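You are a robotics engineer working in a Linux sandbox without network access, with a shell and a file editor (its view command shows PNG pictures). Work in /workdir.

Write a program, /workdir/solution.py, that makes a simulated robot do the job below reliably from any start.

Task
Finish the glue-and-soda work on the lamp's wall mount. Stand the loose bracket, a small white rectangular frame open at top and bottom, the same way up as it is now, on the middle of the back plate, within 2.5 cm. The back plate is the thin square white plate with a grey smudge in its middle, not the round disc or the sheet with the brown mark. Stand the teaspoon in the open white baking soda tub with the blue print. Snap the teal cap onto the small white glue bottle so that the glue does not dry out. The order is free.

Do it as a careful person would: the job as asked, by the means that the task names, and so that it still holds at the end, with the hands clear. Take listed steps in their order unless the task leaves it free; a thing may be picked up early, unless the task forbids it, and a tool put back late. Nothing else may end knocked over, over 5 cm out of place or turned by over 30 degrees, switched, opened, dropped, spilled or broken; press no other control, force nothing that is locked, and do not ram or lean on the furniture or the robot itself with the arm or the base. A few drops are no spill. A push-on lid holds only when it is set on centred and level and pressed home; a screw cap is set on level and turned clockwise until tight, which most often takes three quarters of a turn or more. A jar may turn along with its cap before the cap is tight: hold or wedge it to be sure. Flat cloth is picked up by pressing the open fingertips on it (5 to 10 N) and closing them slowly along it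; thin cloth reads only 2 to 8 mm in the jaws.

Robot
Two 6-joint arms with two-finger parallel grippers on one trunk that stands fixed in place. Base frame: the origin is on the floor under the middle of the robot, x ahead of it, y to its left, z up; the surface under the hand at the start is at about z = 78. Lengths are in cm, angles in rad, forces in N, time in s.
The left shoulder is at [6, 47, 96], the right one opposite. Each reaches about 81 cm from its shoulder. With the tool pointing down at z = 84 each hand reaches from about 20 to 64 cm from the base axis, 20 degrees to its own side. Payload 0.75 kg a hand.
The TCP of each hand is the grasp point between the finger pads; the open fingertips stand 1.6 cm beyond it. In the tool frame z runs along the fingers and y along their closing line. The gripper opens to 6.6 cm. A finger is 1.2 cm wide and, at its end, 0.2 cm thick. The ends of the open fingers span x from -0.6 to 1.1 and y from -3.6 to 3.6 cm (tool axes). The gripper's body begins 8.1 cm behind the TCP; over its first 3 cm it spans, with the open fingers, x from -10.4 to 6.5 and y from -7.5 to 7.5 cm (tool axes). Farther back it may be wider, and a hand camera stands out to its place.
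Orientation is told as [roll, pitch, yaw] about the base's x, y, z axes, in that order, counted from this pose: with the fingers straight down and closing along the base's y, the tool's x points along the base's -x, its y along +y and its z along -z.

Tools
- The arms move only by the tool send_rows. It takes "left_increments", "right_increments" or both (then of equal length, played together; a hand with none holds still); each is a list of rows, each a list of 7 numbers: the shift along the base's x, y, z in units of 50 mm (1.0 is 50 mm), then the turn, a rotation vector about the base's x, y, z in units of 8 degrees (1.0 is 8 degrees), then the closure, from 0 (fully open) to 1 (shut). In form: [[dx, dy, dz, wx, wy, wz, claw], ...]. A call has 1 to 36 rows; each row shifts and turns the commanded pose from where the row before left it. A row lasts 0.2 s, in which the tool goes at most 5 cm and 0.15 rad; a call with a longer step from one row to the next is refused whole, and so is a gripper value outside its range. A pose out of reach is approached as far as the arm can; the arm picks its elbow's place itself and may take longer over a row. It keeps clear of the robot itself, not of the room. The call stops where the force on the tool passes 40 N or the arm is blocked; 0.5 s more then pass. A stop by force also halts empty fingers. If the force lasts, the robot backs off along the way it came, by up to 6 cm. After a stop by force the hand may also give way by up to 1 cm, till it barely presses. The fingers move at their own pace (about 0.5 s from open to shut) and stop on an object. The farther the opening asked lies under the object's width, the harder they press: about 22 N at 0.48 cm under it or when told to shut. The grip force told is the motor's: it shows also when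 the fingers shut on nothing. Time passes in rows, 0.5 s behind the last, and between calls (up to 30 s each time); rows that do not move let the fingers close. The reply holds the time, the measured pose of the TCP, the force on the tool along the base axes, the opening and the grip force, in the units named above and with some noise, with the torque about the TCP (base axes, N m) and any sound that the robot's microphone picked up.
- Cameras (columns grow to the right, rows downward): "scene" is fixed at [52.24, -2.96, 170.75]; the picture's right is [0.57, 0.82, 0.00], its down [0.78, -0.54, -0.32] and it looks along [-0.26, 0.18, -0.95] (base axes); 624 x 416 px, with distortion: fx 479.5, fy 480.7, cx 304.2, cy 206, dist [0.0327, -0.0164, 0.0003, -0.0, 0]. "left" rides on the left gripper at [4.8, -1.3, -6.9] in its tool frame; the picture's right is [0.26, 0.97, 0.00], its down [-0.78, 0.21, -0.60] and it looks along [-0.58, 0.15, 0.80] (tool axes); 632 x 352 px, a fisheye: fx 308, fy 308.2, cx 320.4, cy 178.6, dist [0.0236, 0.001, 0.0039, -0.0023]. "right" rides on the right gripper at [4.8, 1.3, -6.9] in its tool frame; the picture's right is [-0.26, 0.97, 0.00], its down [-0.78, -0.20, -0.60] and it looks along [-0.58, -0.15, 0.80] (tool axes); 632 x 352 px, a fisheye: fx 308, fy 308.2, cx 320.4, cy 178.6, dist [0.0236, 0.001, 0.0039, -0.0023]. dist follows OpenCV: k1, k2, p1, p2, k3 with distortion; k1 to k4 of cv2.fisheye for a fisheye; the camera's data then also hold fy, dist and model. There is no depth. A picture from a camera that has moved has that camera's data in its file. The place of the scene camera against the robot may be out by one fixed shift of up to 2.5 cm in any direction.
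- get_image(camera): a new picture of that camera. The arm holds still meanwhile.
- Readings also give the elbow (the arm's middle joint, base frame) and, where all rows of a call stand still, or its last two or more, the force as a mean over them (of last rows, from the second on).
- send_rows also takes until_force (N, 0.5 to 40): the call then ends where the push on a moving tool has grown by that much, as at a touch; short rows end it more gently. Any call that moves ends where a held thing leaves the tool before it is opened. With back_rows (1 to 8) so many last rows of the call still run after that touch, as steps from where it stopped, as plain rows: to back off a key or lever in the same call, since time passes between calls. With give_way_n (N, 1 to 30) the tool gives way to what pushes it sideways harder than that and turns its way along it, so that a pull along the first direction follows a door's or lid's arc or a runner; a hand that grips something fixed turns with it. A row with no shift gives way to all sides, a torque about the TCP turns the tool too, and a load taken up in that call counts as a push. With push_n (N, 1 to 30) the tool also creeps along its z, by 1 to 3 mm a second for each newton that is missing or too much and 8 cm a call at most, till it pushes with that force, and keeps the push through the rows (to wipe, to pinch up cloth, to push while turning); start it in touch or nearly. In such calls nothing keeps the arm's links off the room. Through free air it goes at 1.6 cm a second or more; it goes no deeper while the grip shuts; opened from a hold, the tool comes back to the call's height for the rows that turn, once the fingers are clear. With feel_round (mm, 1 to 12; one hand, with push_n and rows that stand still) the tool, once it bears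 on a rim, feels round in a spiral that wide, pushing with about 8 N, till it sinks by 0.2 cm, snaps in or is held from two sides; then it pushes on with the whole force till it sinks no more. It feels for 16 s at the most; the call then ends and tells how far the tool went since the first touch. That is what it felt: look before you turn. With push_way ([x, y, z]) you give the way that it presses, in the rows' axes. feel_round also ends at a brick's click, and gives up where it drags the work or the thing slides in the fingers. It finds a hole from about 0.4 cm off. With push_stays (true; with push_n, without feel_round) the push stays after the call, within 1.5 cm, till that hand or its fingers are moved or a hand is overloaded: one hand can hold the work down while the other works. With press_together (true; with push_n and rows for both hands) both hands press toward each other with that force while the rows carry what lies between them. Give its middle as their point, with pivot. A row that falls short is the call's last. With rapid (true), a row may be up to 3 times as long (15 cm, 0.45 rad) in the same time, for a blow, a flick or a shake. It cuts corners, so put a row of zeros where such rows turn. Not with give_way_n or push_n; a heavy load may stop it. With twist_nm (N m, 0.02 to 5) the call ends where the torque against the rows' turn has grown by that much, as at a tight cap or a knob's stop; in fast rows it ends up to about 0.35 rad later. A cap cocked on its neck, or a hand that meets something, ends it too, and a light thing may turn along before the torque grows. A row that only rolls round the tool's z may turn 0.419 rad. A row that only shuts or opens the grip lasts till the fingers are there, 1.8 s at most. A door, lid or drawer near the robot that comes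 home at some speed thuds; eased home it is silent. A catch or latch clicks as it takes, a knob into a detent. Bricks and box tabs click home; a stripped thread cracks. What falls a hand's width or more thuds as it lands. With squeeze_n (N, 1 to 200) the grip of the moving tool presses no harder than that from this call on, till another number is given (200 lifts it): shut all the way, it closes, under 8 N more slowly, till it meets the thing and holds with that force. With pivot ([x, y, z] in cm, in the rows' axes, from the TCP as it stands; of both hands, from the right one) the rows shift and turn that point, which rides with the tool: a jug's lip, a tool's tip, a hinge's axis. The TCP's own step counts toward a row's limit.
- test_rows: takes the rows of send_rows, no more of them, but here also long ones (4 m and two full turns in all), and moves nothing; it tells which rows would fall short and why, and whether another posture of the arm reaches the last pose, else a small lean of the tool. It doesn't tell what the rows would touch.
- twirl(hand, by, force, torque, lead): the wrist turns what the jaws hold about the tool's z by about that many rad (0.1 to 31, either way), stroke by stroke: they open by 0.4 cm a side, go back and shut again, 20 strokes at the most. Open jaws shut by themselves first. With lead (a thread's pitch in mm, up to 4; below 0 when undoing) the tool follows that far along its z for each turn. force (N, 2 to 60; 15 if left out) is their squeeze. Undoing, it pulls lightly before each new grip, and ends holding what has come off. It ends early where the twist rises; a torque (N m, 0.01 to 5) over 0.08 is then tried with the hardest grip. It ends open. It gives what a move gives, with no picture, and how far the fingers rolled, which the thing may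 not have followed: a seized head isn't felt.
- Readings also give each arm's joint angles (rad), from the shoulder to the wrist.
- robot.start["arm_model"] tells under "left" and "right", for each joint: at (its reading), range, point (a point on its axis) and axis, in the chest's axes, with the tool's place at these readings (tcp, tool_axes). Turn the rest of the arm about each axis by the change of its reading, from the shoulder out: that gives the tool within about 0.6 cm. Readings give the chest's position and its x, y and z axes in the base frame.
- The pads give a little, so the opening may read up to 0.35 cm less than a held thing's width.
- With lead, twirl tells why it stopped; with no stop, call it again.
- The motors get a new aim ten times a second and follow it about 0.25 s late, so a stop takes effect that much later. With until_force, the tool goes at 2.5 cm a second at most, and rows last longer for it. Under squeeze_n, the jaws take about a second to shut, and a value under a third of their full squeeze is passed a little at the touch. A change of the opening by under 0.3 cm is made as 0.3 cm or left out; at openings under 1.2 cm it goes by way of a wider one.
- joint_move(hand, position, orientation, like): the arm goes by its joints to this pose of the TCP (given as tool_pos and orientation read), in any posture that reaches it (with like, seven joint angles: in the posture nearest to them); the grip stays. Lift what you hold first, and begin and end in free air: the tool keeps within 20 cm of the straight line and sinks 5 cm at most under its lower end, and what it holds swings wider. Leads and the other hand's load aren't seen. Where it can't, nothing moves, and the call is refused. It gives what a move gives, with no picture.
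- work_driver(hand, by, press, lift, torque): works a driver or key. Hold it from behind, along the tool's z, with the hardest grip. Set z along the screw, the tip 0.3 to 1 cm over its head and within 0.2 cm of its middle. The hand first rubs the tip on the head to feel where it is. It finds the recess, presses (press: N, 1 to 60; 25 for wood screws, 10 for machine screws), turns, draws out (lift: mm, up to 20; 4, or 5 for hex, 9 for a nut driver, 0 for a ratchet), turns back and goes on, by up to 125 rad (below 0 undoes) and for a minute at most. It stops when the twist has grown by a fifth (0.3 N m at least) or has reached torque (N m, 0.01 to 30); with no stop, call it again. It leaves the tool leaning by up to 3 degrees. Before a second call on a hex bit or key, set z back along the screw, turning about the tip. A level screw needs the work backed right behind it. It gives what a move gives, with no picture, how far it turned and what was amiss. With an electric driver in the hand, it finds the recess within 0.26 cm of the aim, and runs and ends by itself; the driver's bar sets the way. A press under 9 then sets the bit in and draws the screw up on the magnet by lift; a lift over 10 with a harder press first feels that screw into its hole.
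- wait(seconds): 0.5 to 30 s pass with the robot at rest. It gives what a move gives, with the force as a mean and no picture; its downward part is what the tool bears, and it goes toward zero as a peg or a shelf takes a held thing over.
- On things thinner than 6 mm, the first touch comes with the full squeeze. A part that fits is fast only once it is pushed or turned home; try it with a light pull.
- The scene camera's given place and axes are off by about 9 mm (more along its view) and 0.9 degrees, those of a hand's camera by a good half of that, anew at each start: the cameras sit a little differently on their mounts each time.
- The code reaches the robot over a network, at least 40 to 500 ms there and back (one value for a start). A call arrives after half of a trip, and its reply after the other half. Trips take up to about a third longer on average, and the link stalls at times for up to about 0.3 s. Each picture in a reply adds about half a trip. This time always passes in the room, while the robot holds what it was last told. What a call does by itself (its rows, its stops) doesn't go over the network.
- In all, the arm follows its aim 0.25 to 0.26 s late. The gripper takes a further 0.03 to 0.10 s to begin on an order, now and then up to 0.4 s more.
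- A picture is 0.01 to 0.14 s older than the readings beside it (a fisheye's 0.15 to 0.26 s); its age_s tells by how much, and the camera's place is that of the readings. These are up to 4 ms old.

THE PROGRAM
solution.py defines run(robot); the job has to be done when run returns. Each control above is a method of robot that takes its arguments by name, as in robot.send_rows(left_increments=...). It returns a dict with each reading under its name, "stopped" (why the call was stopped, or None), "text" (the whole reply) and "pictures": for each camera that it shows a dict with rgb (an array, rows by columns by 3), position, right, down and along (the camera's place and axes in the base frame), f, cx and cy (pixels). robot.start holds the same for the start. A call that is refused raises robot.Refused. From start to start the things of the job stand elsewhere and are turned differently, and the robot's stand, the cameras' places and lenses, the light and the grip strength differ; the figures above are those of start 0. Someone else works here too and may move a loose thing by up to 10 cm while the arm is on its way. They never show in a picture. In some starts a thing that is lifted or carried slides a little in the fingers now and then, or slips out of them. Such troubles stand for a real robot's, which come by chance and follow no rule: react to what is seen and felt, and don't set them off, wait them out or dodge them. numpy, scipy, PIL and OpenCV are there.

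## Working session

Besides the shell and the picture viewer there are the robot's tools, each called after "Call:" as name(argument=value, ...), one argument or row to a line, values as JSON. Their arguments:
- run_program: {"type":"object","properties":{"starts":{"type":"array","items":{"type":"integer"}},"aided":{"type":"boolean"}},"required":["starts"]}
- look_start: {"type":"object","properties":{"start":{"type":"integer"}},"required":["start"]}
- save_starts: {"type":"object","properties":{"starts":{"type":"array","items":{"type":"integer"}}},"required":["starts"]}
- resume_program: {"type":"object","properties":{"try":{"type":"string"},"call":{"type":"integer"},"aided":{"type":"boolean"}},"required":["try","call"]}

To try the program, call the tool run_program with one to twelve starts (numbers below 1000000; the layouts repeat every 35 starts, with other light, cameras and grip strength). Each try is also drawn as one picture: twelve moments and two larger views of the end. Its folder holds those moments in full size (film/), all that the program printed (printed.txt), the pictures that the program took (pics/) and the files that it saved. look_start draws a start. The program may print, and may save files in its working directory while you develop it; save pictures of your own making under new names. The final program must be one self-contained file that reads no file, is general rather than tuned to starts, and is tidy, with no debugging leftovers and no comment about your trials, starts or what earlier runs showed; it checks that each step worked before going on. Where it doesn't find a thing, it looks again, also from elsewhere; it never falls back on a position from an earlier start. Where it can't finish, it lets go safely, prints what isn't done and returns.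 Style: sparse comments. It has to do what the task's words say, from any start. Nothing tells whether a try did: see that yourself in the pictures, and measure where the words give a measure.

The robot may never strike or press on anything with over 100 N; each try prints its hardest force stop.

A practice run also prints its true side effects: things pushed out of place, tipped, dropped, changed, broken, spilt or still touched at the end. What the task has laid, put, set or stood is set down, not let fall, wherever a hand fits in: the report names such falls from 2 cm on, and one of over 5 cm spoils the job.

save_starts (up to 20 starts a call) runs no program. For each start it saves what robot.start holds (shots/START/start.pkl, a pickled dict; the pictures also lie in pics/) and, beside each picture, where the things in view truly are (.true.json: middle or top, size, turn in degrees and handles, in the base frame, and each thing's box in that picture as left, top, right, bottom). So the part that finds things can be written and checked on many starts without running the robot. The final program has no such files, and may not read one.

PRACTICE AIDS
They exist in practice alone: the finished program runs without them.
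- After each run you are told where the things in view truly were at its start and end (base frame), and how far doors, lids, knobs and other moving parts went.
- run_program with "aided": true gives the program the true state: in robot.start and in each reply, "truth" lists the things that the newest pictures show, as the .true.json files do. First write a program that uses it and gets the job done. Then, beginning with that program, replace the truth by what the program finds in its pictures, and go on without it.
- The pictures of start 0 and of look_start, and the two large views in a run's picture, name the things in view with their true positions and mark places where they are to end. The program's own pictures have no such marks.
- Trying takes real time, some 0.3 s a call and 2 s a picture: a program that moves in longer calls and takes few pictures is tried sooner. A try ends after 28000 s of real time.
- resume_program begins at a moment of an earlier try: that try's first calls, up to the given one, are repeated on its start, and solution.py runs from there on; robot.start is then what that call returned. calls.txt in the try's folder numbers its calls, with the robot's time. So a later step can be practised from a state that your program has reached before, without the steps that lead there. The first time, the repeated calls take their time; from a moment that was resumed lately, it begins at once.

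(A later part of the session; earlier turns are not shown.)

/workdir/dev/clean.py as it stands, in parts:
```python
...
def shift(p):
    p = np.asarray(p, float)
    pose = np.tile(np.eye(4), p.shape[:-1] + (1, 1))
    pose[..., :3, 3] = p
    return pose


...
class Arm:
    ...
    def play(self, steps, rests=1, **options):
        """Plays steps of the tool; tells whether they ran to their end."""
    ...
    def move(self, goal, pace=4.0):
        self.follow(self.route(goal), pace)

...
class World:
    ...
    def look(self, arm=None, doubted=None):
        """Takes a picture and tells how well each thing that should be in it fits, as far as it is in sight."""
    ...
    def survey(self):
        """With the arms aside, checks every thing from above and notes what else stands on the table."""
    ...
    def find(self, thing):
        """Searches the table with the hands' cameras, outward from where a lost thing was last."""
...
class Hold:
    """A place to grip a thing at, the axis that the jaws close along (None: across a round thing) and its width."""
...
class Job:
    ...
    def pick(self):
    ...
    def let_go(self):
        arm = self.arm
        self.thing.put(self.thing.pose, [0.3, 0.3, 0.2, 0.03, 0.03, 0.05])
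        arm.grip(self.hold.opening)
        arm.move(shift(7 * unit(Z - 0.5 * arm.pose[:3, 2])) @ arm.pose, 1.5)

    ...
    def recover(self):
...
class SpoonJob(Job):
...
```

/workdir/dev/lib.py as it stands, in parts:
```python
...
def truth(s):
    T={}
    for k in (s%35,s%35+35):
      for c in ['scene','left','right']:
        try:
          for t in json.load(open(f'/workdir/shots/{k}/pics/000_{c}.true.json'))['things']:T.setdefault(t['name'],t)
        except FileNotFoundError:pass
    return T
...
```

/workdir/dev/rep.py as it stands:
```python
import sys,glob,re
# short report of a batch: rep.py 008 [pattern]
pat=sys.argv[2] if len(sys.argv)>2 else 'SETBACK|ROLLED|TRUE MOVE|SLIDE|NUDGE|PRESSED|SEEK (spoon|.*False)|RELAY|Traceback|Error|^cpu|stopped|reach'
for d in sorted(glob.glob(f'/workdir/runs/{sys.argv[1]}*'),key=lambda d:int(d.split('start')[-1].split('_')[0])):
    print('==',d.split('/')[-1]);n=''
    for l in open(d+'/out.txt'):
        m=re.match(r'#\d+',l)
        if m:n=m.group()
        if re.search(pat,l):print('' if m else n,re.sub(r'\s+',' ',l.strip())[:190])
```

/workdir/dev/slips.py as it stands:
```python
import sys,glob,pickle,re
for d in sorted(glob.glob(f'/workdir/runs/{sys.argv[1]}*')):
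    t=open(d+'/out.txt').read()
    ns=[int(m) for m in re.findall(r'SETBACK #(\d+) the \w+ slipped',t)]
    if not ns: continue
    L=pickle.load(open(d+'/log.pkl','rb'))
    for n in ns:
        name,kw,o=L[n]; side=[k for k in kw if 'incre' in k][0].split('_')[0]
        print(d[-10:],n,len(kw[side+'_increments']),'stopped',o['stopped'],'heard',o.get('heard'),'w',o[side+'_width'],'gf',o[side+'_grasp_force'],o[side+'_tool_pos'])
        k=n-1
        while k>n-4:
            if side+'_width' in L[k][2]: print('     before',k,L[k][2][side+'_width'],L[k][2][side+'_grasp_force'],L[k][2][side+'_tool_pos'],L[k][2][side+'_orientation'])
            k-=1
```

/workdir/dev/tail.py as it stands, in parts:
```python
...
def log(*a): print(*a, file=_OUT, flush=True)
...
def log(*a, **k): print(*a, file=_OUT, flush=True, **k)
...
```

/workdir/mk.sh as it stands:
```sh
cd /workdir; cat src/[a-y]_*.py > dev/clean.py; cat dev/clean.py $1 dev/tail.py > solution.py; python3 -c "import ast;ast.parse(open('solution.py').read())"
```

```bash
cd /workdir && python3 dev/rep.py 014 | grep -v "steps -1\|steps 0\|SEEK bra" | cut -c1-170; python3 dev/slips.py 014 | cut -c1-220
```

```text
== 014_start14
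#20 TRUE MOVE bracket ([31.5, 30.6, 80.0], 0) -> [39.7, 28.9, 80.0] 0 hand [31.26 30.31 85.76]
#20 SETBACK #20 the bracket is not where it was expected
#92 SETBACK #92 the cap has not ended as it should
#115 PRESSED True steps 8 F [ 5 8 8 8 12 12 15 16 2] off [ 0.18 -0.2 -0.15]
#172 SEEK spoon True 2 0.34 [56.78 2.08 84.1 ] [58.6, 5.5, 83.7]
#179 cpu 47 calls 179
== 014_start15
#87 SETBACK #87 the cap has not ended as it should
#107 PRESSED True steps 5 F [ 8 17 14 20 22 13] off [ 0.08 -0.01 -0.2 ]
#156 SEEK spoon True 2 0.62 [62.22 -3.4 83.81] [62.3, -3.8, 83.9]
#164 cpu 46 calls 164
== 014_start19
#68 SETBACK #68 the bottle is not where it was expected
#89 SETBACK #89 the cap has not ended as it should
#116 PRESSED True steps 12 F [ 2 3 0 10 6 4 9 12 12 15 20 20 -2] off [ 0.05 -0.12 -0.09]
#139 TRUE MOVE spoon ([34.5, -19.4, 78.7], 0) -> [41.6, -18.4, 78.7] 18 hand [ 33.41 -20.64 84.54]
#139 SETBACK #139 the spoon is not where it was expected
#186 SEEK spoon True 2 0.57 [48.81 -5.65 83.75] [48.5, -5.0, 83.7]
#193 cpu 60 calls 193
== 014_start20
#90 SETBACK #90 the cap has not ended as it should
#114 PRESSED True steps 9 F [ 6 14 16 19 14 13 17 19 20 11] off [ 0.13 -0.06 -0.21]
#171 SEEK spoon True 2 0.57 [58.52 -5.11 83.76] [58.9, -6.5, 83.8]
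#178 cpu 50 calls 178
== 014_start24
#89 SETBACK #89 the cap has not ended as it should
#107 PRESSED True steps 3 F [ 5 13 18 6] off [ 0.01 0.16 -0.14]
 #132 l n=16 [ 29.71 51.73 106.28] w 6.59 F [ 0. -1. -1.5] stopped in row 1 (right hand): the held thing left the tool; the commanded pose is now the measured one
#132 SETBACK #132 the left arm was stopped: stopped in row 1 (right hand): the held thing left the tool; the commanded pose is now the measured one
#132 SETBACK #133 the spoon slipped out of the fingers
#181 SEEK spoon True 2 0.59 [ 48.76 -10.09 83.75] [48.3, -10.1, 83.7]
#189 cpu 57 calls 189
== 014_start27
#81 SETBACK #81 the cap has not ended as it should
#102 PRESSED True steps 6 F [ 6 12 18 21 21 22 12] off [ 0.11 0.01 -0.26]
#125 TRUE MOVE spoon ([47.5, -19.5, 78.7], 0) -> [44.1, -27.5, 78.7] 5 hand [ 44.52 -22.25 83.52]
#125 SETBACK #125 the spoon is not where it was expected
#145 SETBACK #146 the spoon slipped out of the fingers
#150 TRUE MOVE spoon ([44.1, -27.5, 78.7], 5) -> [43.6, -27.7, 78.7] 13 hand
#194 SEEK spoon True 2 0.51 [49.24 15.1 83.67] [49.4, 14.8, 83.7]
#201 cpu 62 calls 201
== 014_start28
#88 SETBACK #88 the cap has not ended as it should
#106 PRESSED True steps 3 F [13 18 19 7] off [-0.09 0.11 -0.05]
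#155 SEEK spoon True 2 0.53 [ 51.64 -11.23 83.32] [52.0, -11.9, 83.8]
#163 cpu 46 calls 163
== 014_start34
#79 SETBACK #79 the cap has not ended as it should
#102 PRESSED True steps 8 F [ 5 8 9 11 16 16 14 17 8] off [ 0.11 0.09 -0.28]
#108 RELAY spoon [45. -4. 78.] -90
#134 RELAY spoon [45. -4. 78.] -90
#143 SETBACK #143 the spoon has to be taken anew
#190 SEEK spoon True 2 0.57 [64.29 6.45 83.49] [64.0, 5.9, 83.8]
#196 cpu 69 calls 196
14_start24 133 4 stopped None heard None w 0.0 gf 25.3 [37.21, -22.96, 82.75]
     before 132 0.0 25.4 [37.2, -22.96, 82.75] [0.0, -0.25, 0.075]
     before 130 0.65 2.0 [37.1, -23.01, 82.59] [0.0, -0.246, 0.073]
14_start27 146 5 stopped stopped in row 5 (right hand): the held thing left the tool; the commanded pose is now the measured one heard None w 0.0 gf 25.7 [42.83, -28.74, 82.52]
     before 145 0.61 29.3 [42.92, -28.65, 79.65] [-0.015, -0.248, 0.937]
     before 144 2.82 1.7 [42.84, -28.83, 79.65] [-0.019, -0.242, 0.941]
     before 143 2.78 0.1 [42.85, -28.84, 80.09] [-0.016, -0.253, 0.939]
```

```bash
cd /workdir && grep -E "PLAN spoon" runs/014_start2[47]/out.txt | cut -c1-140; cat > dev/x_holds.py <<'E'

def run(robot):
    world = World(robot); job = SpoonJob(world); sp = job.thing
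    job.endings = lambda arm, hold, grasp, joints, goals, cost: 0 * cost
    job.mind_roll = lambda: False
    def tilt():
        T = robot.truth.get('teaspoon'); return T and (T['tilt'], T['centre'][2])
    for x, sq in VARIANTS:
      for _ in range(2):
        job.holds = [Hold((x, 0, min(1.25, 0.96 + 0.2 * x)), Y, 0.55, 2.8, 1.25, 0, (0.12,))]; job.squeeze = sq; o = ''
        try:
            world.survey(); world.find(sp); o = f'EXP x={x} sq={sq} rest {tilt()}'
            job.pick(); a = job.arm
            for k in range(4):
                o += f" | {a.width} {a.reply[a.side + '_grasp_force']:.0f}N {tilt()}"
                a.play([], rests=20); world.look(a)
            a.move(shift(-2.6 * Z) @ a.pose, 1); job.let_go(); log(o); break
        except Setback as e:
            log(o, '||', e)
            try: job.recover()
            except Setback: pass
            if 'slipped' in str(e): break
VARIANTS = [(1.3, 12), (-0.5, 12), (-2, 12), (1.3, 200), (-0.5, 200), (0.4, 12)]
E
sh mk.sh dev/x_holds.py
```

```text
runs/014_start24/out.txt:PLAN spoon right hold 1 [ 0.74  0.56  1.88 -0.31  0.5   0.87] tool z [ 0.26  0.03 -0.97] x [-0.96 -0.13 -0.26]
runs/014_start24/out.txt:PLAN spoon right hold 1 [ 0.76  0.54  1.92 -0.33  0.49  0.9 ] tool z [ 0.26  0.03 -0.97] x [-0.96 -0.13 -0.26]
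runs/014_start27/out.txt:PLAN spoon right hold 0 [0.54 0.72 1.6  0.16 0.58 2.69] tool z [ 0.16  0.2  -0.97] x [0.62 0.74 0.26]
runs/014_start27/out.txt:PLAN spoon right hold 0 [ 0.41  0.58  1.84  0.26  0.49 -0.7 ] tool z [ 0.16  0.2  -0.97] x [-0.61 -0.75 -0.26]
runs/014_start27/out.txt:PLAN spoon right hold 0 [ 0.4   0.57  1.86  0.27  0.49 -0.74] tool z [ 0.16  0.21 -0.97] x [-0.59 -0.77 -0.26]
```

Call:
run_program(
  starts=[24,27,8,15],
  aided=true,
)

```text
start 24: the program ran to its end; ended at 362 s after 180 calls; force stops 0; side effects: none; picture: runs/015_start24/film.png
truly, at the start (base frame, cm): bracket box middle [33.1, 19.6, 80.0], turned -90.0 degrees; back plate middle [45.6, 14.4, 78.1], turned 26.0 degrees; teaspoon middle [37.2, -22.4, 78.7], turned 8.0 degrees; soda tub middle [48.8, -12.7, 81.5], turned -110.0 degrees; instant glue bottle middle [28.1, -14.5, 82.3], turned -63.0 degrees; glue cap middle [33.0, 0.0, 79.4], turned -90.0 degrees; pipe lamp body middle [60.8, 16.0, 83.6], turned -114.0 degrees; small powder cup middle [62.3, 2.8, 79.6], turned -90.0 degrees; marked pipe middle [57.0, 43.0, 84.8], turned -90.0 degrees
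truly, at the end (base frame, cm): bracket box middle [33.1, 19.6, 80.0], turned -90.0 degrees; back plate middle [45.6, 14.4, 78.1], turned 26.0 degrees; teaspoon middle [34.8, -22.3, 78.7], turned 57.0 degrees; soda tub middle [48.8, -12.7, 81.5], turned -110.0 degrees; instant glue bottle middle [28.1, -14.5, 82.3], turned -63.0 degrees; glue cap middle [33.0, 0.0, 79.4], turned -90.0 degrees; marked pipe middle [57.0, 43.0, 84.8], turned -90.0 degrees; small powder cup middle [62.3, 2.8, 79.6], turned -90.0 degrees; top disc middle [55.0, 60.0, 78.1], turned -90.0 degrees; paper sheet middle [60.5, -50.0, 78.0], its own corners [[49.7, -35.3, 78.0], [50.3, -65.0, 78.0], [71.3, -64.7, 78.0], [70.7, -35.0, 78.0]], 100% lying open; pipe cradle middle [57.0, 43.0, 79.8], turned -90.0 degrees; eraser middle [74.0, -26.0, 78.6], turned -20.0 degrees; flattened pipe sheet middle [56.5, 75.5, 79.9], turned -93.0 degrees; scrap board middle [56.5, 75.5, 78.9], turned -88.0 degrees

start 27: the program ran to its end; ended at 424 s after 200 calls; force stops 0; side effects: none; picture: runs/015_start27/film.png
truly, at the start (base frame, cm): bracket box middle [41.5, 26.7, 80.0], turned -90.0 degrees; back plate middle [51.9, 28.2, 78.1], turned 6.0 degrees; teaspoon middle [47.5, -19.5, 78.7], turned 50.0 degrees; soda tub middle [51.1, 12.7, 81.5], turned -111.0 degrees; instant glue bottle middle [32.5, 12.5, 82.3], turned 82.0 degrees; glue cap middle [38.0, 10.0, 79.4], turned -90.0 degrees
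truly, at the end (base frame, cm): bracket box middle [41.5, 26.7, 80.0], turned -90.0 degrees; back plate middle [51.9, 28.2, 78.1], turned 6.0 degrees; teaspoon middle [47.8, -20.7, 78.7], turned 55.0 degrees; soda tub middle [51.1, 12.7, 81.5], turned -111.0 degrees; instant glue bottle middle [32.5, 12.5, 82.3], turned 82.0 degrees; paper sheet middle [65.5, -40.0, 78.0], its own corners [[54.7, -25.3, 78.0], [55.2, -55.0, 78.0], [76.2, -54.7, 78.0], [75.7, -25.0, 78.0]], 100% lying open; glue cap middle [38.0, 10.0, 79.4], turned -90.0 degrees; eraser middle [79.0, -16.0, 78.6], turned -20.0 degrees; small powder cup middle [67.3, 12.8, 79.6], turned -90.0 degrees; marked pipe middle [62.0, 53.0, 84.8], turned -90.0 degrees; steel ruler middle [80.0, -43.0, 78.0], turned -92.0 degrees; pipe cradle middle [62.0, 53.0, 79.8], turned -90.0 degrees; kitchen scale tare button middle [86.9, -35.5, 79.9], slid to -0.0 (shut 0.0, open 0.2); pencil middle [63.6, -58.5, 78.4], turned 4.0 degrees; top disc middle [60.0, 70.0, 78.1], turned -90.0 degrees
truly, parts that move: kitchen scale tare button slides from 0 (shut) to 2 (open) mm: -0 at the start, -0 to -0 on the way, -0 at the end

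start 8: the program ran to its end; ended at 415 s after 200 calls; force stops 0; side effects: none; picture: runs/015_start8/film.png
truly, at the start (base frame, cm): bracket box middle [27.4, 10.4, 80.0], turned -90.0 degrees; back plate middle [34.2, 23.8, 78.1], turned 157.0 degrees; teaspoon middle [31.9, -18.0, 78.7], turned 65.0 degrees; soda tub middle [57.7, -1.2, 81.5], turned -177.0 degrees; instant glue bottle middle [36.9, -7.0, 82.3], turned 88.0 degrees; glue cap middle [33.0, 5.0, 79.4], turned -90.0 degrees; pipe lamp body middle [60.8, 21.0, 83.6], turned -114.0 degrees; small powder cup middle [62.3, 7.8, 79.6], turned -90.0 degrees
truly, at the end (base frame, cm): bracket box middle [27.4, 10.4, 80.0], turned -90.0 degrees; back plate middle [34.2, 23.8, 78.1], turned 157.0 degrees; teaspoon middle [33.7, -18.9, 78.7], turned 62.0 degrees; soda tub middle [57.7, -1.2, 81.5], turned -177.0 degrees; instant glue bottle middle [36.9, -7.0, 82.3], turned 88.0 degrees; glue cap middle [33.0, 5.0, 79.4], turned -90.0 degrees; marked pipe middle [57.0, 48.0, 84.8], turned -90.0 degrees; pipe cradle middle [57.0, 48.0, 79.8], turned -90.0 degrees; paper sheet middle [60.5, -45.0, 78.0], its own corners [[49.7, -30.3, 78.0], [50.3, -60.0, 78.0], [71.3, -59.7, 78.0], [70.7, -30.0, 78.0]], 100% lying open; top disc middle [55.0, 65.0, 78.1], turned -90.0 degrees; small powder cup middle [62.3, 7.8, 79.6], turned -90.0 degrees; eraser middle [74.0, -21.0, 78.6], turned -20.0 degrees
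truly, parts that move: compass leg turns from 0 (shut) to 75 (open) degrees: 12 at the start, 12 to 12 on the way, 12 at the end

start 15: the program ran to its end; ended at 424 s after 200 calls; force stops 0; side effects: none; picture: runs/015_start15/film.png
truly, at the start (base frame, cm): bracket box middle [39.2, 3.8, 80.0], turned -90.0 degrees; back plate middle [37.9, 17.7, 78.1], turned 27.0 degrees; teaspoon middle [39.2, -26.8, 78.7], turned -1.0 degrees; soda tub middle [60.9, -6.5, 81.5], turned -115.0 degrees; instant glue bottle middle [27.2, -13.9, 82.3], turned -72.0 degrees; glue cap middle [33.0, 5.0, 79.4], turned -90.0 degrees; pipe lamp body middle [60.8, 21.0, 83.6], turned -114.0 degrees; small powder cup middle [62.3, 7.8, 79.6], turned -90.0 degrees; paper sheet middle [60.5, -45.0, 78.0], its own corners [[49.7, -30.3, 78.0], [50.3, -60.0, 78.0], [71.3, -59.7, 78.0], [70.7, -30.0, 78.0]], 100% lying open
truly, at the end (base frame, cm): bracket box middle [39.2, 3.8, 80.0], turned -90.0 degrees; back plate middle [37.9, 17.7, 78.1], turned 27.0 degrees; teaspoon middle [40.0, -27.7, 78.7], turned -5.0 degrees; soda tub middle [60.9, -6.5, 81.5], turned -115.0 degrees; instant glue bottle middle [27.2, -13.9, 82.3], turned -72.0 degrees; paper sheet middle [60.5, -45.0, 78.0], its own corners [[49.7, -30.3, 78.0], [50.3, -60.0, 78.0], [71.3, -59.7, 78.0], [70.7, -30.0, 78.0]], 100% lying open; glue cap middle [33.0, 5.0, 79.4], turned -90.0 degrees; marked pipe middle [57.0, 48.0, 84.8], turned -90.0 degrees; eraser middle [74.0, -21.0, 78.6], turned -20.0 degrees; pipe cradle middle [57.0, 48.0, 79.8], turned -90.0 degrees; top disc middle [55.0, 65.0, 78.1], turned -90.0 degrees; pencil middle [58.7, -63.5, 78.4], turned 4.0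 degrees; steel ruler middle [75.0, -48.0, 78.0], turned -92.0 degrees; small powder cup middle [62.3, 7.8, 79.6], turned -90.0 degrees; kitchen scale tare button middle [81.9, -40.5, 79.9], slid to -0.0 (shut 0.0, open 0.2)
truly, parts that move: compass leg turns from 0 (shut) to 75 (open) degrees: 12 at the start, 12 to 12 on the way, 12 at the end; kitchen scale tare button slides from 0 (shut) to 2 (open) mm: -0 at the start, -0 to -0 on the way, -0 at the end
```

```bash
cd /workdir && python3 dev/rep.py 015 'EXP|Trace|Error' | cut -c1-190
```

```text
== 015_start8
#40 EXP x=1.3 sq=12 rest (0, 78.7) | 0.47 13N (4, 81.5) | 0.47 13N (4, 81.7) | 0.47 14N (4, 81.8) | 0.47 14N (4, 81.9)
#72 EXP x=-0.5 sq=12 rest (3, 78.7) | 0.54 13N (17, 81.2) | 0.54 13N (18, 81.4) | 0.54 13N (18, 81.5) | 0.54 12N (18, 81.6)
#104 EXP x=-2 sq=12 rest (18, 78.7) | 0.65 22N (1, 81.3) | 0.65 22N (0, 81.5) | 0.65 21N (0, 81.7) | 0.65 21N (1, 81.8)
#136 EXP x=1.3 sq=200 rest (0, 78.7) | 0.43 34N (6, 81.4) | 0.43 33N (6, 81.6) | 0.43 33N (6, 81.7) | 0.43 32N (6, 81.8)
#168 EXP x=-0.5 sq=200 rest (0, 78.7) | 0.54 33N (2, 81.2) | 0.54 33N (3, 81.4) | 0.54 33N (3, 81.5) | 0.54 33N (3, 81.6)
#200 EXP x=0.4 sq=12 rest (0, 78.7) | 0.5 12N (15, 81.1) | 0.5 13N (15, 81.3) | 0.5 13N (15, 81.5) | 0.5 12N (15, 81.6)
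== 015_start15
#40 EXP x=1.3 sq=12 rest (0, 78.7) | 0.43 12N (3, 81.7) | 0.43 12N (4, 81.9) | 0.43 12N (4, 82.0) | 0.43 13N (4, 82.1)
#72 EXP x=-0.5 sq=12 rest (5, 78.7) | 0.55 12N (13, 81.3) | 0.55 12N (13, 81.5) | 0.55 12N (12, 81.6) | 0.55 12N (12, 81.7)
#104 EXP x=-2 sq=12 rest (13, 78.7) | 0.6 20N (12, 81.7) | 0.6 20N (12, 81.9) | 0.6 21N (12, 82.0) | 0.6 20N (12, 82.1)
#136 EXP x=1.3 sq=200 rest (18, 78.7) | 0.37 24N (24, 81.5) | 0.37 23N (25, 81.7) | 0.36 23N (26, 81.9) | 0.36 23N (27, 82.0)
#168 EXP x=-0.5 sq=200 rest (13, 78.7) | 0.49 22N (11, 81.7) | 0.49 23N (11, 81.9) | 0.49 23N (10, 82.0) | 0.49 23N (10, 82.1)
#200 EXP x=0.4 sq=12 rest (13, 78.7) | 0.49 12N (16, 81.6) | 0.49 12N (16, 81.7) | 0.49 12N (16, 81.9) | 0.49 12N (16, 81.9)
== 015_start24
#40 EXP x=1.3 sq=12 rest (0, 78.7) | 0.32 15N (4, 81.6) | 0.32 15N (3, 81.7) | 0.32 15N (3, 81.9) | 0.32 15N (3, 82.0)
#72 EXP x=-0.5 sq=12 rest (0, 78.7) | 0.54 14N (14, 81.1) | 0.54 14N (13, 81.3) | 0.54 15N (13, 81.4) | 0.54 14N (13, 81.5)
#104 EXP x=-2 sq=12 rest (13, 78.7) | 0.61 26N (13, 81.3) | 0.61 26N (13, 81.5) | 0.61 26N (13, 81.6) | 0.61 26N (13, 81.7)
#123 EXP x=1.3 sq=200 rest (18, 78.7) || the spoon slipped out of the fingers
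#145 EXP x=-0.5 sq=200 rest (18, 78.7) || the spoon slipped out of the fingers
#180 EXP x=0.4 sq=12 rest (18, 78.7) | 0.22 12N (83, 82.0) | 0.22 11N (84, 82.2) | 0.22 12N (84, 82.4) | 0.22 12N (84, 82.5)
== 015_start27
#40 EXP x=1.3 sq=12 rest (0, 78.7) | 0.45 14N (3, 81.2) | 0.45 14N (3, 81.5) | 0.45 14N (3, 81.7) | 0.45 14N (3, 81.8)
#72 EXP x=-0.5 sq=12 rest (5, 78.7) | 0.54 14N (10, 81.3) | 0.54 14N (10, 81.5) | 0.54 14N (10, 81.7) | 0.54 13N (10, 81.8)
#104 EXP x=-2 sq=12 rest (18, 78.7) | 0.61 14N (13, 81.0) | 0.61 14N (13, 81.2) | 0.61 14N (13, 81.4) | 0.61 14N (13, 81.5)
#136 EXP x=1.3 sq=200 rest (18, 78.7) | 0.35 33N (19, 81.2) | 0.35 34N (19, 81.5) | 0.35 33N (19, 81.6) | 0.35 33N (19, 81.8)
#168 EXP x=-0.5 sq=200 rest (18, 78.7) | 0.48 33N (19, 81.2) | 0.48 34N (19, 81.5) | 0.48 33N (19, 81.7) | 0.48 33N (19, 81.8)
#200 EXP x=0.4 sq=12 rest (2, 78.7) | 0.51 14N (6, 81.1) | 0.51 14N (6, 81.3) | 0.51 14N (6, 81.5) | 0.51 14N (6, 81.7)
```

```bash
cd /workdir && cat mk.sh && wc -l src/*.py && cat src/a_geometry.py src/b_shapes.py
```

```text
cd /workdir; cat src/[a-y]_*.py > dev/clean.py; cat dev/clean.py $1 dev/tail.py > solution.py; python3 -c "import ast;ast.parse(open('solution.py').read())"
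  106 src/a_geometry.py
  127 src/b_shapes.py
  204 src/c_view.py
  192 src/d_arm.py
  299 src/e_world.py
  380 src/f_jobs.py
 1308 total
"""Stands the bracket on the back plate, snaps the cap on the glue bottle and stands the spoon in the soda tub.

Things are found by fitting their outlines to the pictures. One Kalman filter holds their poses together with the
errors of the arms and cameras. Lengths are in cm, angles in rad, poses are 4 x 4 matrices.
"""
import cv2
import numpy as np
from scipy.spatial import cKDTree
from scipy.spatial.transform import Rotation

TABLE = 78.0
DEG = np.pi / 180
X, Y, Z = np.eye(3)
DOWN = np.diag([-1.0, 1.0, -1.0, 1.0])
PAD, TIP = 0.38, 1.5  # the middle of the finger pads along the tool's x, and the fingertips along its z


# Geometry

def norm(v):
    return np.linalg.norm(v, axis=-1)


def unit(v):
    return v / np.maximum(norm(v), 1e-9)[..., None]


def shift(p):
    p = np.asarray(p, float)
    pose = np.tile(np.eye(4), p.shape[:-1] + (1, 1))
    pose[..., :3, 3] = p
    return pose


def turn(axis, angle):
    angle = np.asarray(angle, float)
    i, j = (axis + 1) % 3, (axis + 2) % 3
    pose = np.tile(np.eye(4), angle.shape + (1, 1))
    pose[..., i, i] = pose[..., j, j] = np.cos(angle)
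    pose[..., j, i], pose[..., i, j] = np.sin(angle), -np.sin(angle)
    return pose


def motion(twist):
    pose = shift(twist[..., :3])
    pose[..., :3, :3] = Rotation.from_rotvec(twist[..., 3:]).as_matrix()
    return pose


def twist_of(pose):
    return np.concatenate([pose[..., :3, 3], Rotation.from_matrix(pose[..., :3, :3]).as_rotvec()], -1)


def inv(pose):
    return np.linalg.inv(pose)


def difference(goal, start):
    """The shift and the turn about the base's axes that lead from one pose to another."""
    return np.concatenate([(goal - start)[..., :3, 3], twist_of(goal @ inv(start))[..., 3:]], -1)


def adjoint(pose):
    axes = pose[:3, :3]
    return np.block([[axes, np.cross(pose[:3, 3], axes.T).T], [np.zeros((3, 3)), axes]])


def apply(pose, points):
    return points @ np.swapaxes(pose[..., :3, :3], -1, -2) + pose[..., None, :3, 3]


def grid(*values):
    return np.stack(np.meshgrid(*values, indexing='ij'), -1).reshape(-1, len(values)).astype(float)


def circle(radius, z, count=12):
    angle = np.arange(count) * 2 * np.pi / count
    return np.c_[radius * np.cos(angle), radius * np.sin(angle), np.full(count, z)]


def line(corners, step=0.3):
    """Rows of point and direction along a polyline."""
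    corners = np.array(corners, float)
    legs = np.diff(corners, axis=0)
    ends = np.r_[0, np.cumsum(norm(legs))]
    count = max(2, int(ends[-1] / step))
    along = (np.arange(count) + 0.5) / count * ends[-1]
    leg = np.searchsorted(ends, along) - 1
    return np.c_[corners[leg] + unit(legs[leg]) * (along - ends[leg])[:, None], unit(legs[leg])]


def crease(edge, left, right, eye):
    """The part of an edge between two faces that is on the silhouette."""
    sight = eye - edge[:, :3]
    side = 1.0 * ((sight * left).sum(1) > 0) - ((sight * right).sum(1) > 0)
    return np.c_[edge[:, :3], edge[:, 3:] * side[:, None]][side != 0]


def pointing(point, yaw, tilt):
    """Tool poses with level jaws; the tilt swings the fingers from straight down toward the yaw."""
    return shift(point) @ turn(2, yaw) @ turn(1, -tilt) @ DOWN


def bearing(v):
    return np.arctan2(v[1], v[0])


# Shapes. An outline runs anticlockwise as seen from the eye, the hull bounds a thing, the cloud covers its surface
# and the core shows its colour. A tint is how the tones of a picture change on leaving a thing of that colour.

TINTS = {'white': (-0.4, 1.6, 0), 'teal': (-0.6, 0, 1), 'grey': (0, 1.8, 0), 'black': (2, 0, 0)}


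class Shape:
    round, rests = False, [np.eye(4)]  # the ways it can rest on the table, the usual one first


class Lathe(Shape):
    round = True

    def __init__(self, colour, core, step, profile):
        self.colour, self.core, self.step, self.profile = colour, core, step, np.array(profile, float)
        self.rests = [np.eye(4), shift(profile[1][0] * Z) @ turn(1, np.pi / 2)]
        self.hull = np.vstack([circle(r, z) for r, z in profile[1:-1]])
        self.side = line([(r, 0, z) for r, z in profile], step)
        wall = line([(r, 0, z) for r, z in profile[1:-1]], 0.5)[:, [0, 2]]
        self.cloud = np.vstack([circle(r, z, 1 + int(11 * r)) for r, z in [*wall, profile[-2]]])

    def outline(self, eye):
        r, _, z, dr, _, dz = self.side.T
        reach = (r * dz - dr * (z - eye[2])) / (dz * np.hypot(*eye[:2]) + 1e-9)
        grazed = np.abs(reach) < 1
        r, z, dr, dz = (np.tile(v[grazed], 2) for v in (r, z, dr, dz))
        angle = np.arctan2(eye[1], eye[0]) + np.outer([1, -1], np.arccos(reach[grazed])).ravel()
        out = np.c_[np.cos(angle), np.sin(angle), 0 * angle]
        points = out * r[:, None] + np.outer(z, Z)
        parts = [np.c_[points, unit(np.cross(eye - points, out * dz[:, None] - np.outer(dr, Z)))]]
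        legs = np.diff(self.profile, axis=0)
        for (r, z), below, above in zip(self.profile[1:], legs, legs[1:]):
            if below[0] * above[1] > below[1] * above[0]:
                out = circle(1, 0, max(8, int(2 * np.pi * r / self.step)))
                faces = [out * leg[1] - Z * leg[0] for leg in (above, below)]
                parts.append(crease(np.c_[out * r + Z * z, np.cross(Z, out)], *faces, eye))
        edge = np.vstack(parts)
        rays = edge[:, None, :3] + unit(eye - edge[:, :3])[:, None] * np.arange(0.2, 9, 0.15)[:, None]
        radius = np.interp(rays[..., 2], self.profile[1:-1, 1], self.profile[1:-1, 0], left=0, right=0)
        return edge[(norm(rays[..., :2]) > radius - 0.01).all(1)]


class Plate(Shape):
    colour = 'white'
    hull = grid([-5, 5], [-5.3, 5.3], [0, 0.2])
    rim = line(hull[[1, 5, 7, 3, 1]], 0.4)
    core, cloud = circle(4, 0.2), grid(np.linspace(-5, 5, 8), np.linspace(-5.3, 5.3, 8), [0])

    def outline(self, eye):
        return self.rim


class Bracket(Shape):
    """A frame with a flat top rim and an arch cut from the foot of each long wall."""
    colour = 'white'
    rests = [np.eye(4), shift(2 * Z) @ turn(0, np.pi / 2)]
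    hull = grid([-3.5, 3.5], [-2, 2], [0, 4])
    opening = line(hull[[1, 3, 7, 5, 1]] * [0.915, 0.85, 1], 0.4)
    core = line(hull[[1, 3, 7, 5, 1]] * [0.96, 0.93, 1], 1.5)[:, :3]

    def __init__(self):
        self.edges = []
        corners = self.hull[[0, 4, 6, 2, 0]]
        self.cloud = np.vstack([line(corners + z * Z, 0.6)[:, :3] for z in np.linspace(0, 4, 7)])
        for a, b in zip(corners, corners[1:]):
            face = np.cross(unit(b - a), Z)
            foot = np.linspace(b, a, 9)
            foot[:, 2] = np.sqrt(4.45 ** 2 - foot[:, 0] ** 2) - 2.75
            self.edges += [(line([a + 4 * Z, b + 4 * Z]), Z, face), (line(foot), -Z, face),
                           (line([b, b + 4 * Z]), face, unit(b - a))]

    def outline(self, eye):
        return np.vstack([crease(*edge, eye) for edge in self.edges] + [self.opening] * int(eye[2] > 4))


class Spoon(Shape):
    """The bowl points along x. Each station has its x, half width, top and depth."""
    colour = 'grey'
    rests = [np.eye(4), shift(1.46 * Z) @ turn(0, np.pi) @ turn(1, -0.067)]
    STATIONS = [(-7, 0.15, 0.12, 0.12), (-6.7, 0.42, 0.12, 0.12), (-5.8, 0.48, 0.12, 0.12), (-4, 0.42, 0.27, 0.16),
                (-2, 0.33, 0.65, 0.18), (0, 0.26, 1.05, 0.2), (1.7, 0.2, 1.35, 0.22), (2.45, 0.25, 1.3, 0.25),
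                (2.8, 0.8, 1.28, 0.55), (3.5, 1.27, 1.23, 0.95), (4.6, 1.45, 1.16, 1.12), (5.7, 1.27, 1.09, 0.9),
                (6.5, 0.85, 1.03, 0.5), (6.95, 0.28, 1.0, 0.12)]

    def __init__(self, count=None):
        arc = circle(1, 0)[:7]
        self.sections = np.array([np.c_[np.full(7, x), half * arc[:, 0], top - depth * arc[:, 1]]
                                  for x, half, top, depth in self.STATIONS[:count]])
        self.hull = np.vstack(self.sections[:, ::3])
        self.core, self.cloud = self.sections[2:-1, 0] * [1, 0, 1], self.outline(99 * Z)[::2, :3]

    def outline(self, eye):
        across = (self.sections * np.cross(eye - self.sections[:, :1], X)).sum(-1)
        rows = np.arange(len(across))
        ring = np.vstack([self.sections[rows, across.argmin(1)], self.sections[rows, across.argmax(1)][::-1]])
        return line(np.vstack([ring, ring[0]]))


class Fingers(Shape):
    colour = 'black'

    def __init__(self, width):
        self.width = width
        finger = np.vstack([grid(np.linspace(-0.12 - 0.34 * back, 0.88 + 0.21 * back, 3),
                                 width / 2 + np.array([0, 0.04 + 0.42 * back]), [1.45 - back])
                            for back in (0, 0.6, 1.3, 2, 3, 4, 5, 6.2, 7.5)])
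        knuckle = circle(1.5, 0)[:, [0, 2, 1]] + (0.85, width / 2, -4.7)
        knuckle = np.vstack([knuckle + y * Y for y in (0.3, 1.8, 3.3)])
        self.solids = [part * [1, side, 1] for side in (1, -1) for part in (finger, knuckle)]

    def outline(self, eye):
        corners = np.array([(1.49, 1.28, -1.5), (0.88, 0.04, 1.45), (-0.12, 0, 1.45), (-1.46, 0.35, -2.5)])
        edge = line(corners[:4 if self.width > 1 else 2] + Y * self.width / 2, 0.22)
        return np.vstack([edge, edge * [1, -1, 1, -1, 1, -1]])


SHAPES = {
    'plate': Plate(),
    'tub': Lathe('grey', circle(2.5, 4), 0.35, [(0, 0), (3.8, 0), (4.12, 5.5), (4.22, 6.85), (0, 6.85)]),
    'bracket': Bracket(),
    'spoon': Spoon(),
    'bottle': Lathe('grey', circle(0.8, 4), 0.18, [(0, 0), (1.27, 0), (1.42, 0.12), (1.42, 4.43), (1.29, 4.92),
                    (0.95, 5.3), (0.79, 5.4), (0.8, 6.15), (0.35, 6.38), (0.09, 8.6), (0, 8.6)]),
    'cap': Lathe('teal', np.outer([1.2, 1.8, 2.4], Z), 0.12, [(0, 0), (0.58, 0), (0.5, 2.54), (0.34, 2.8), (0, 2.8)]),
}
```

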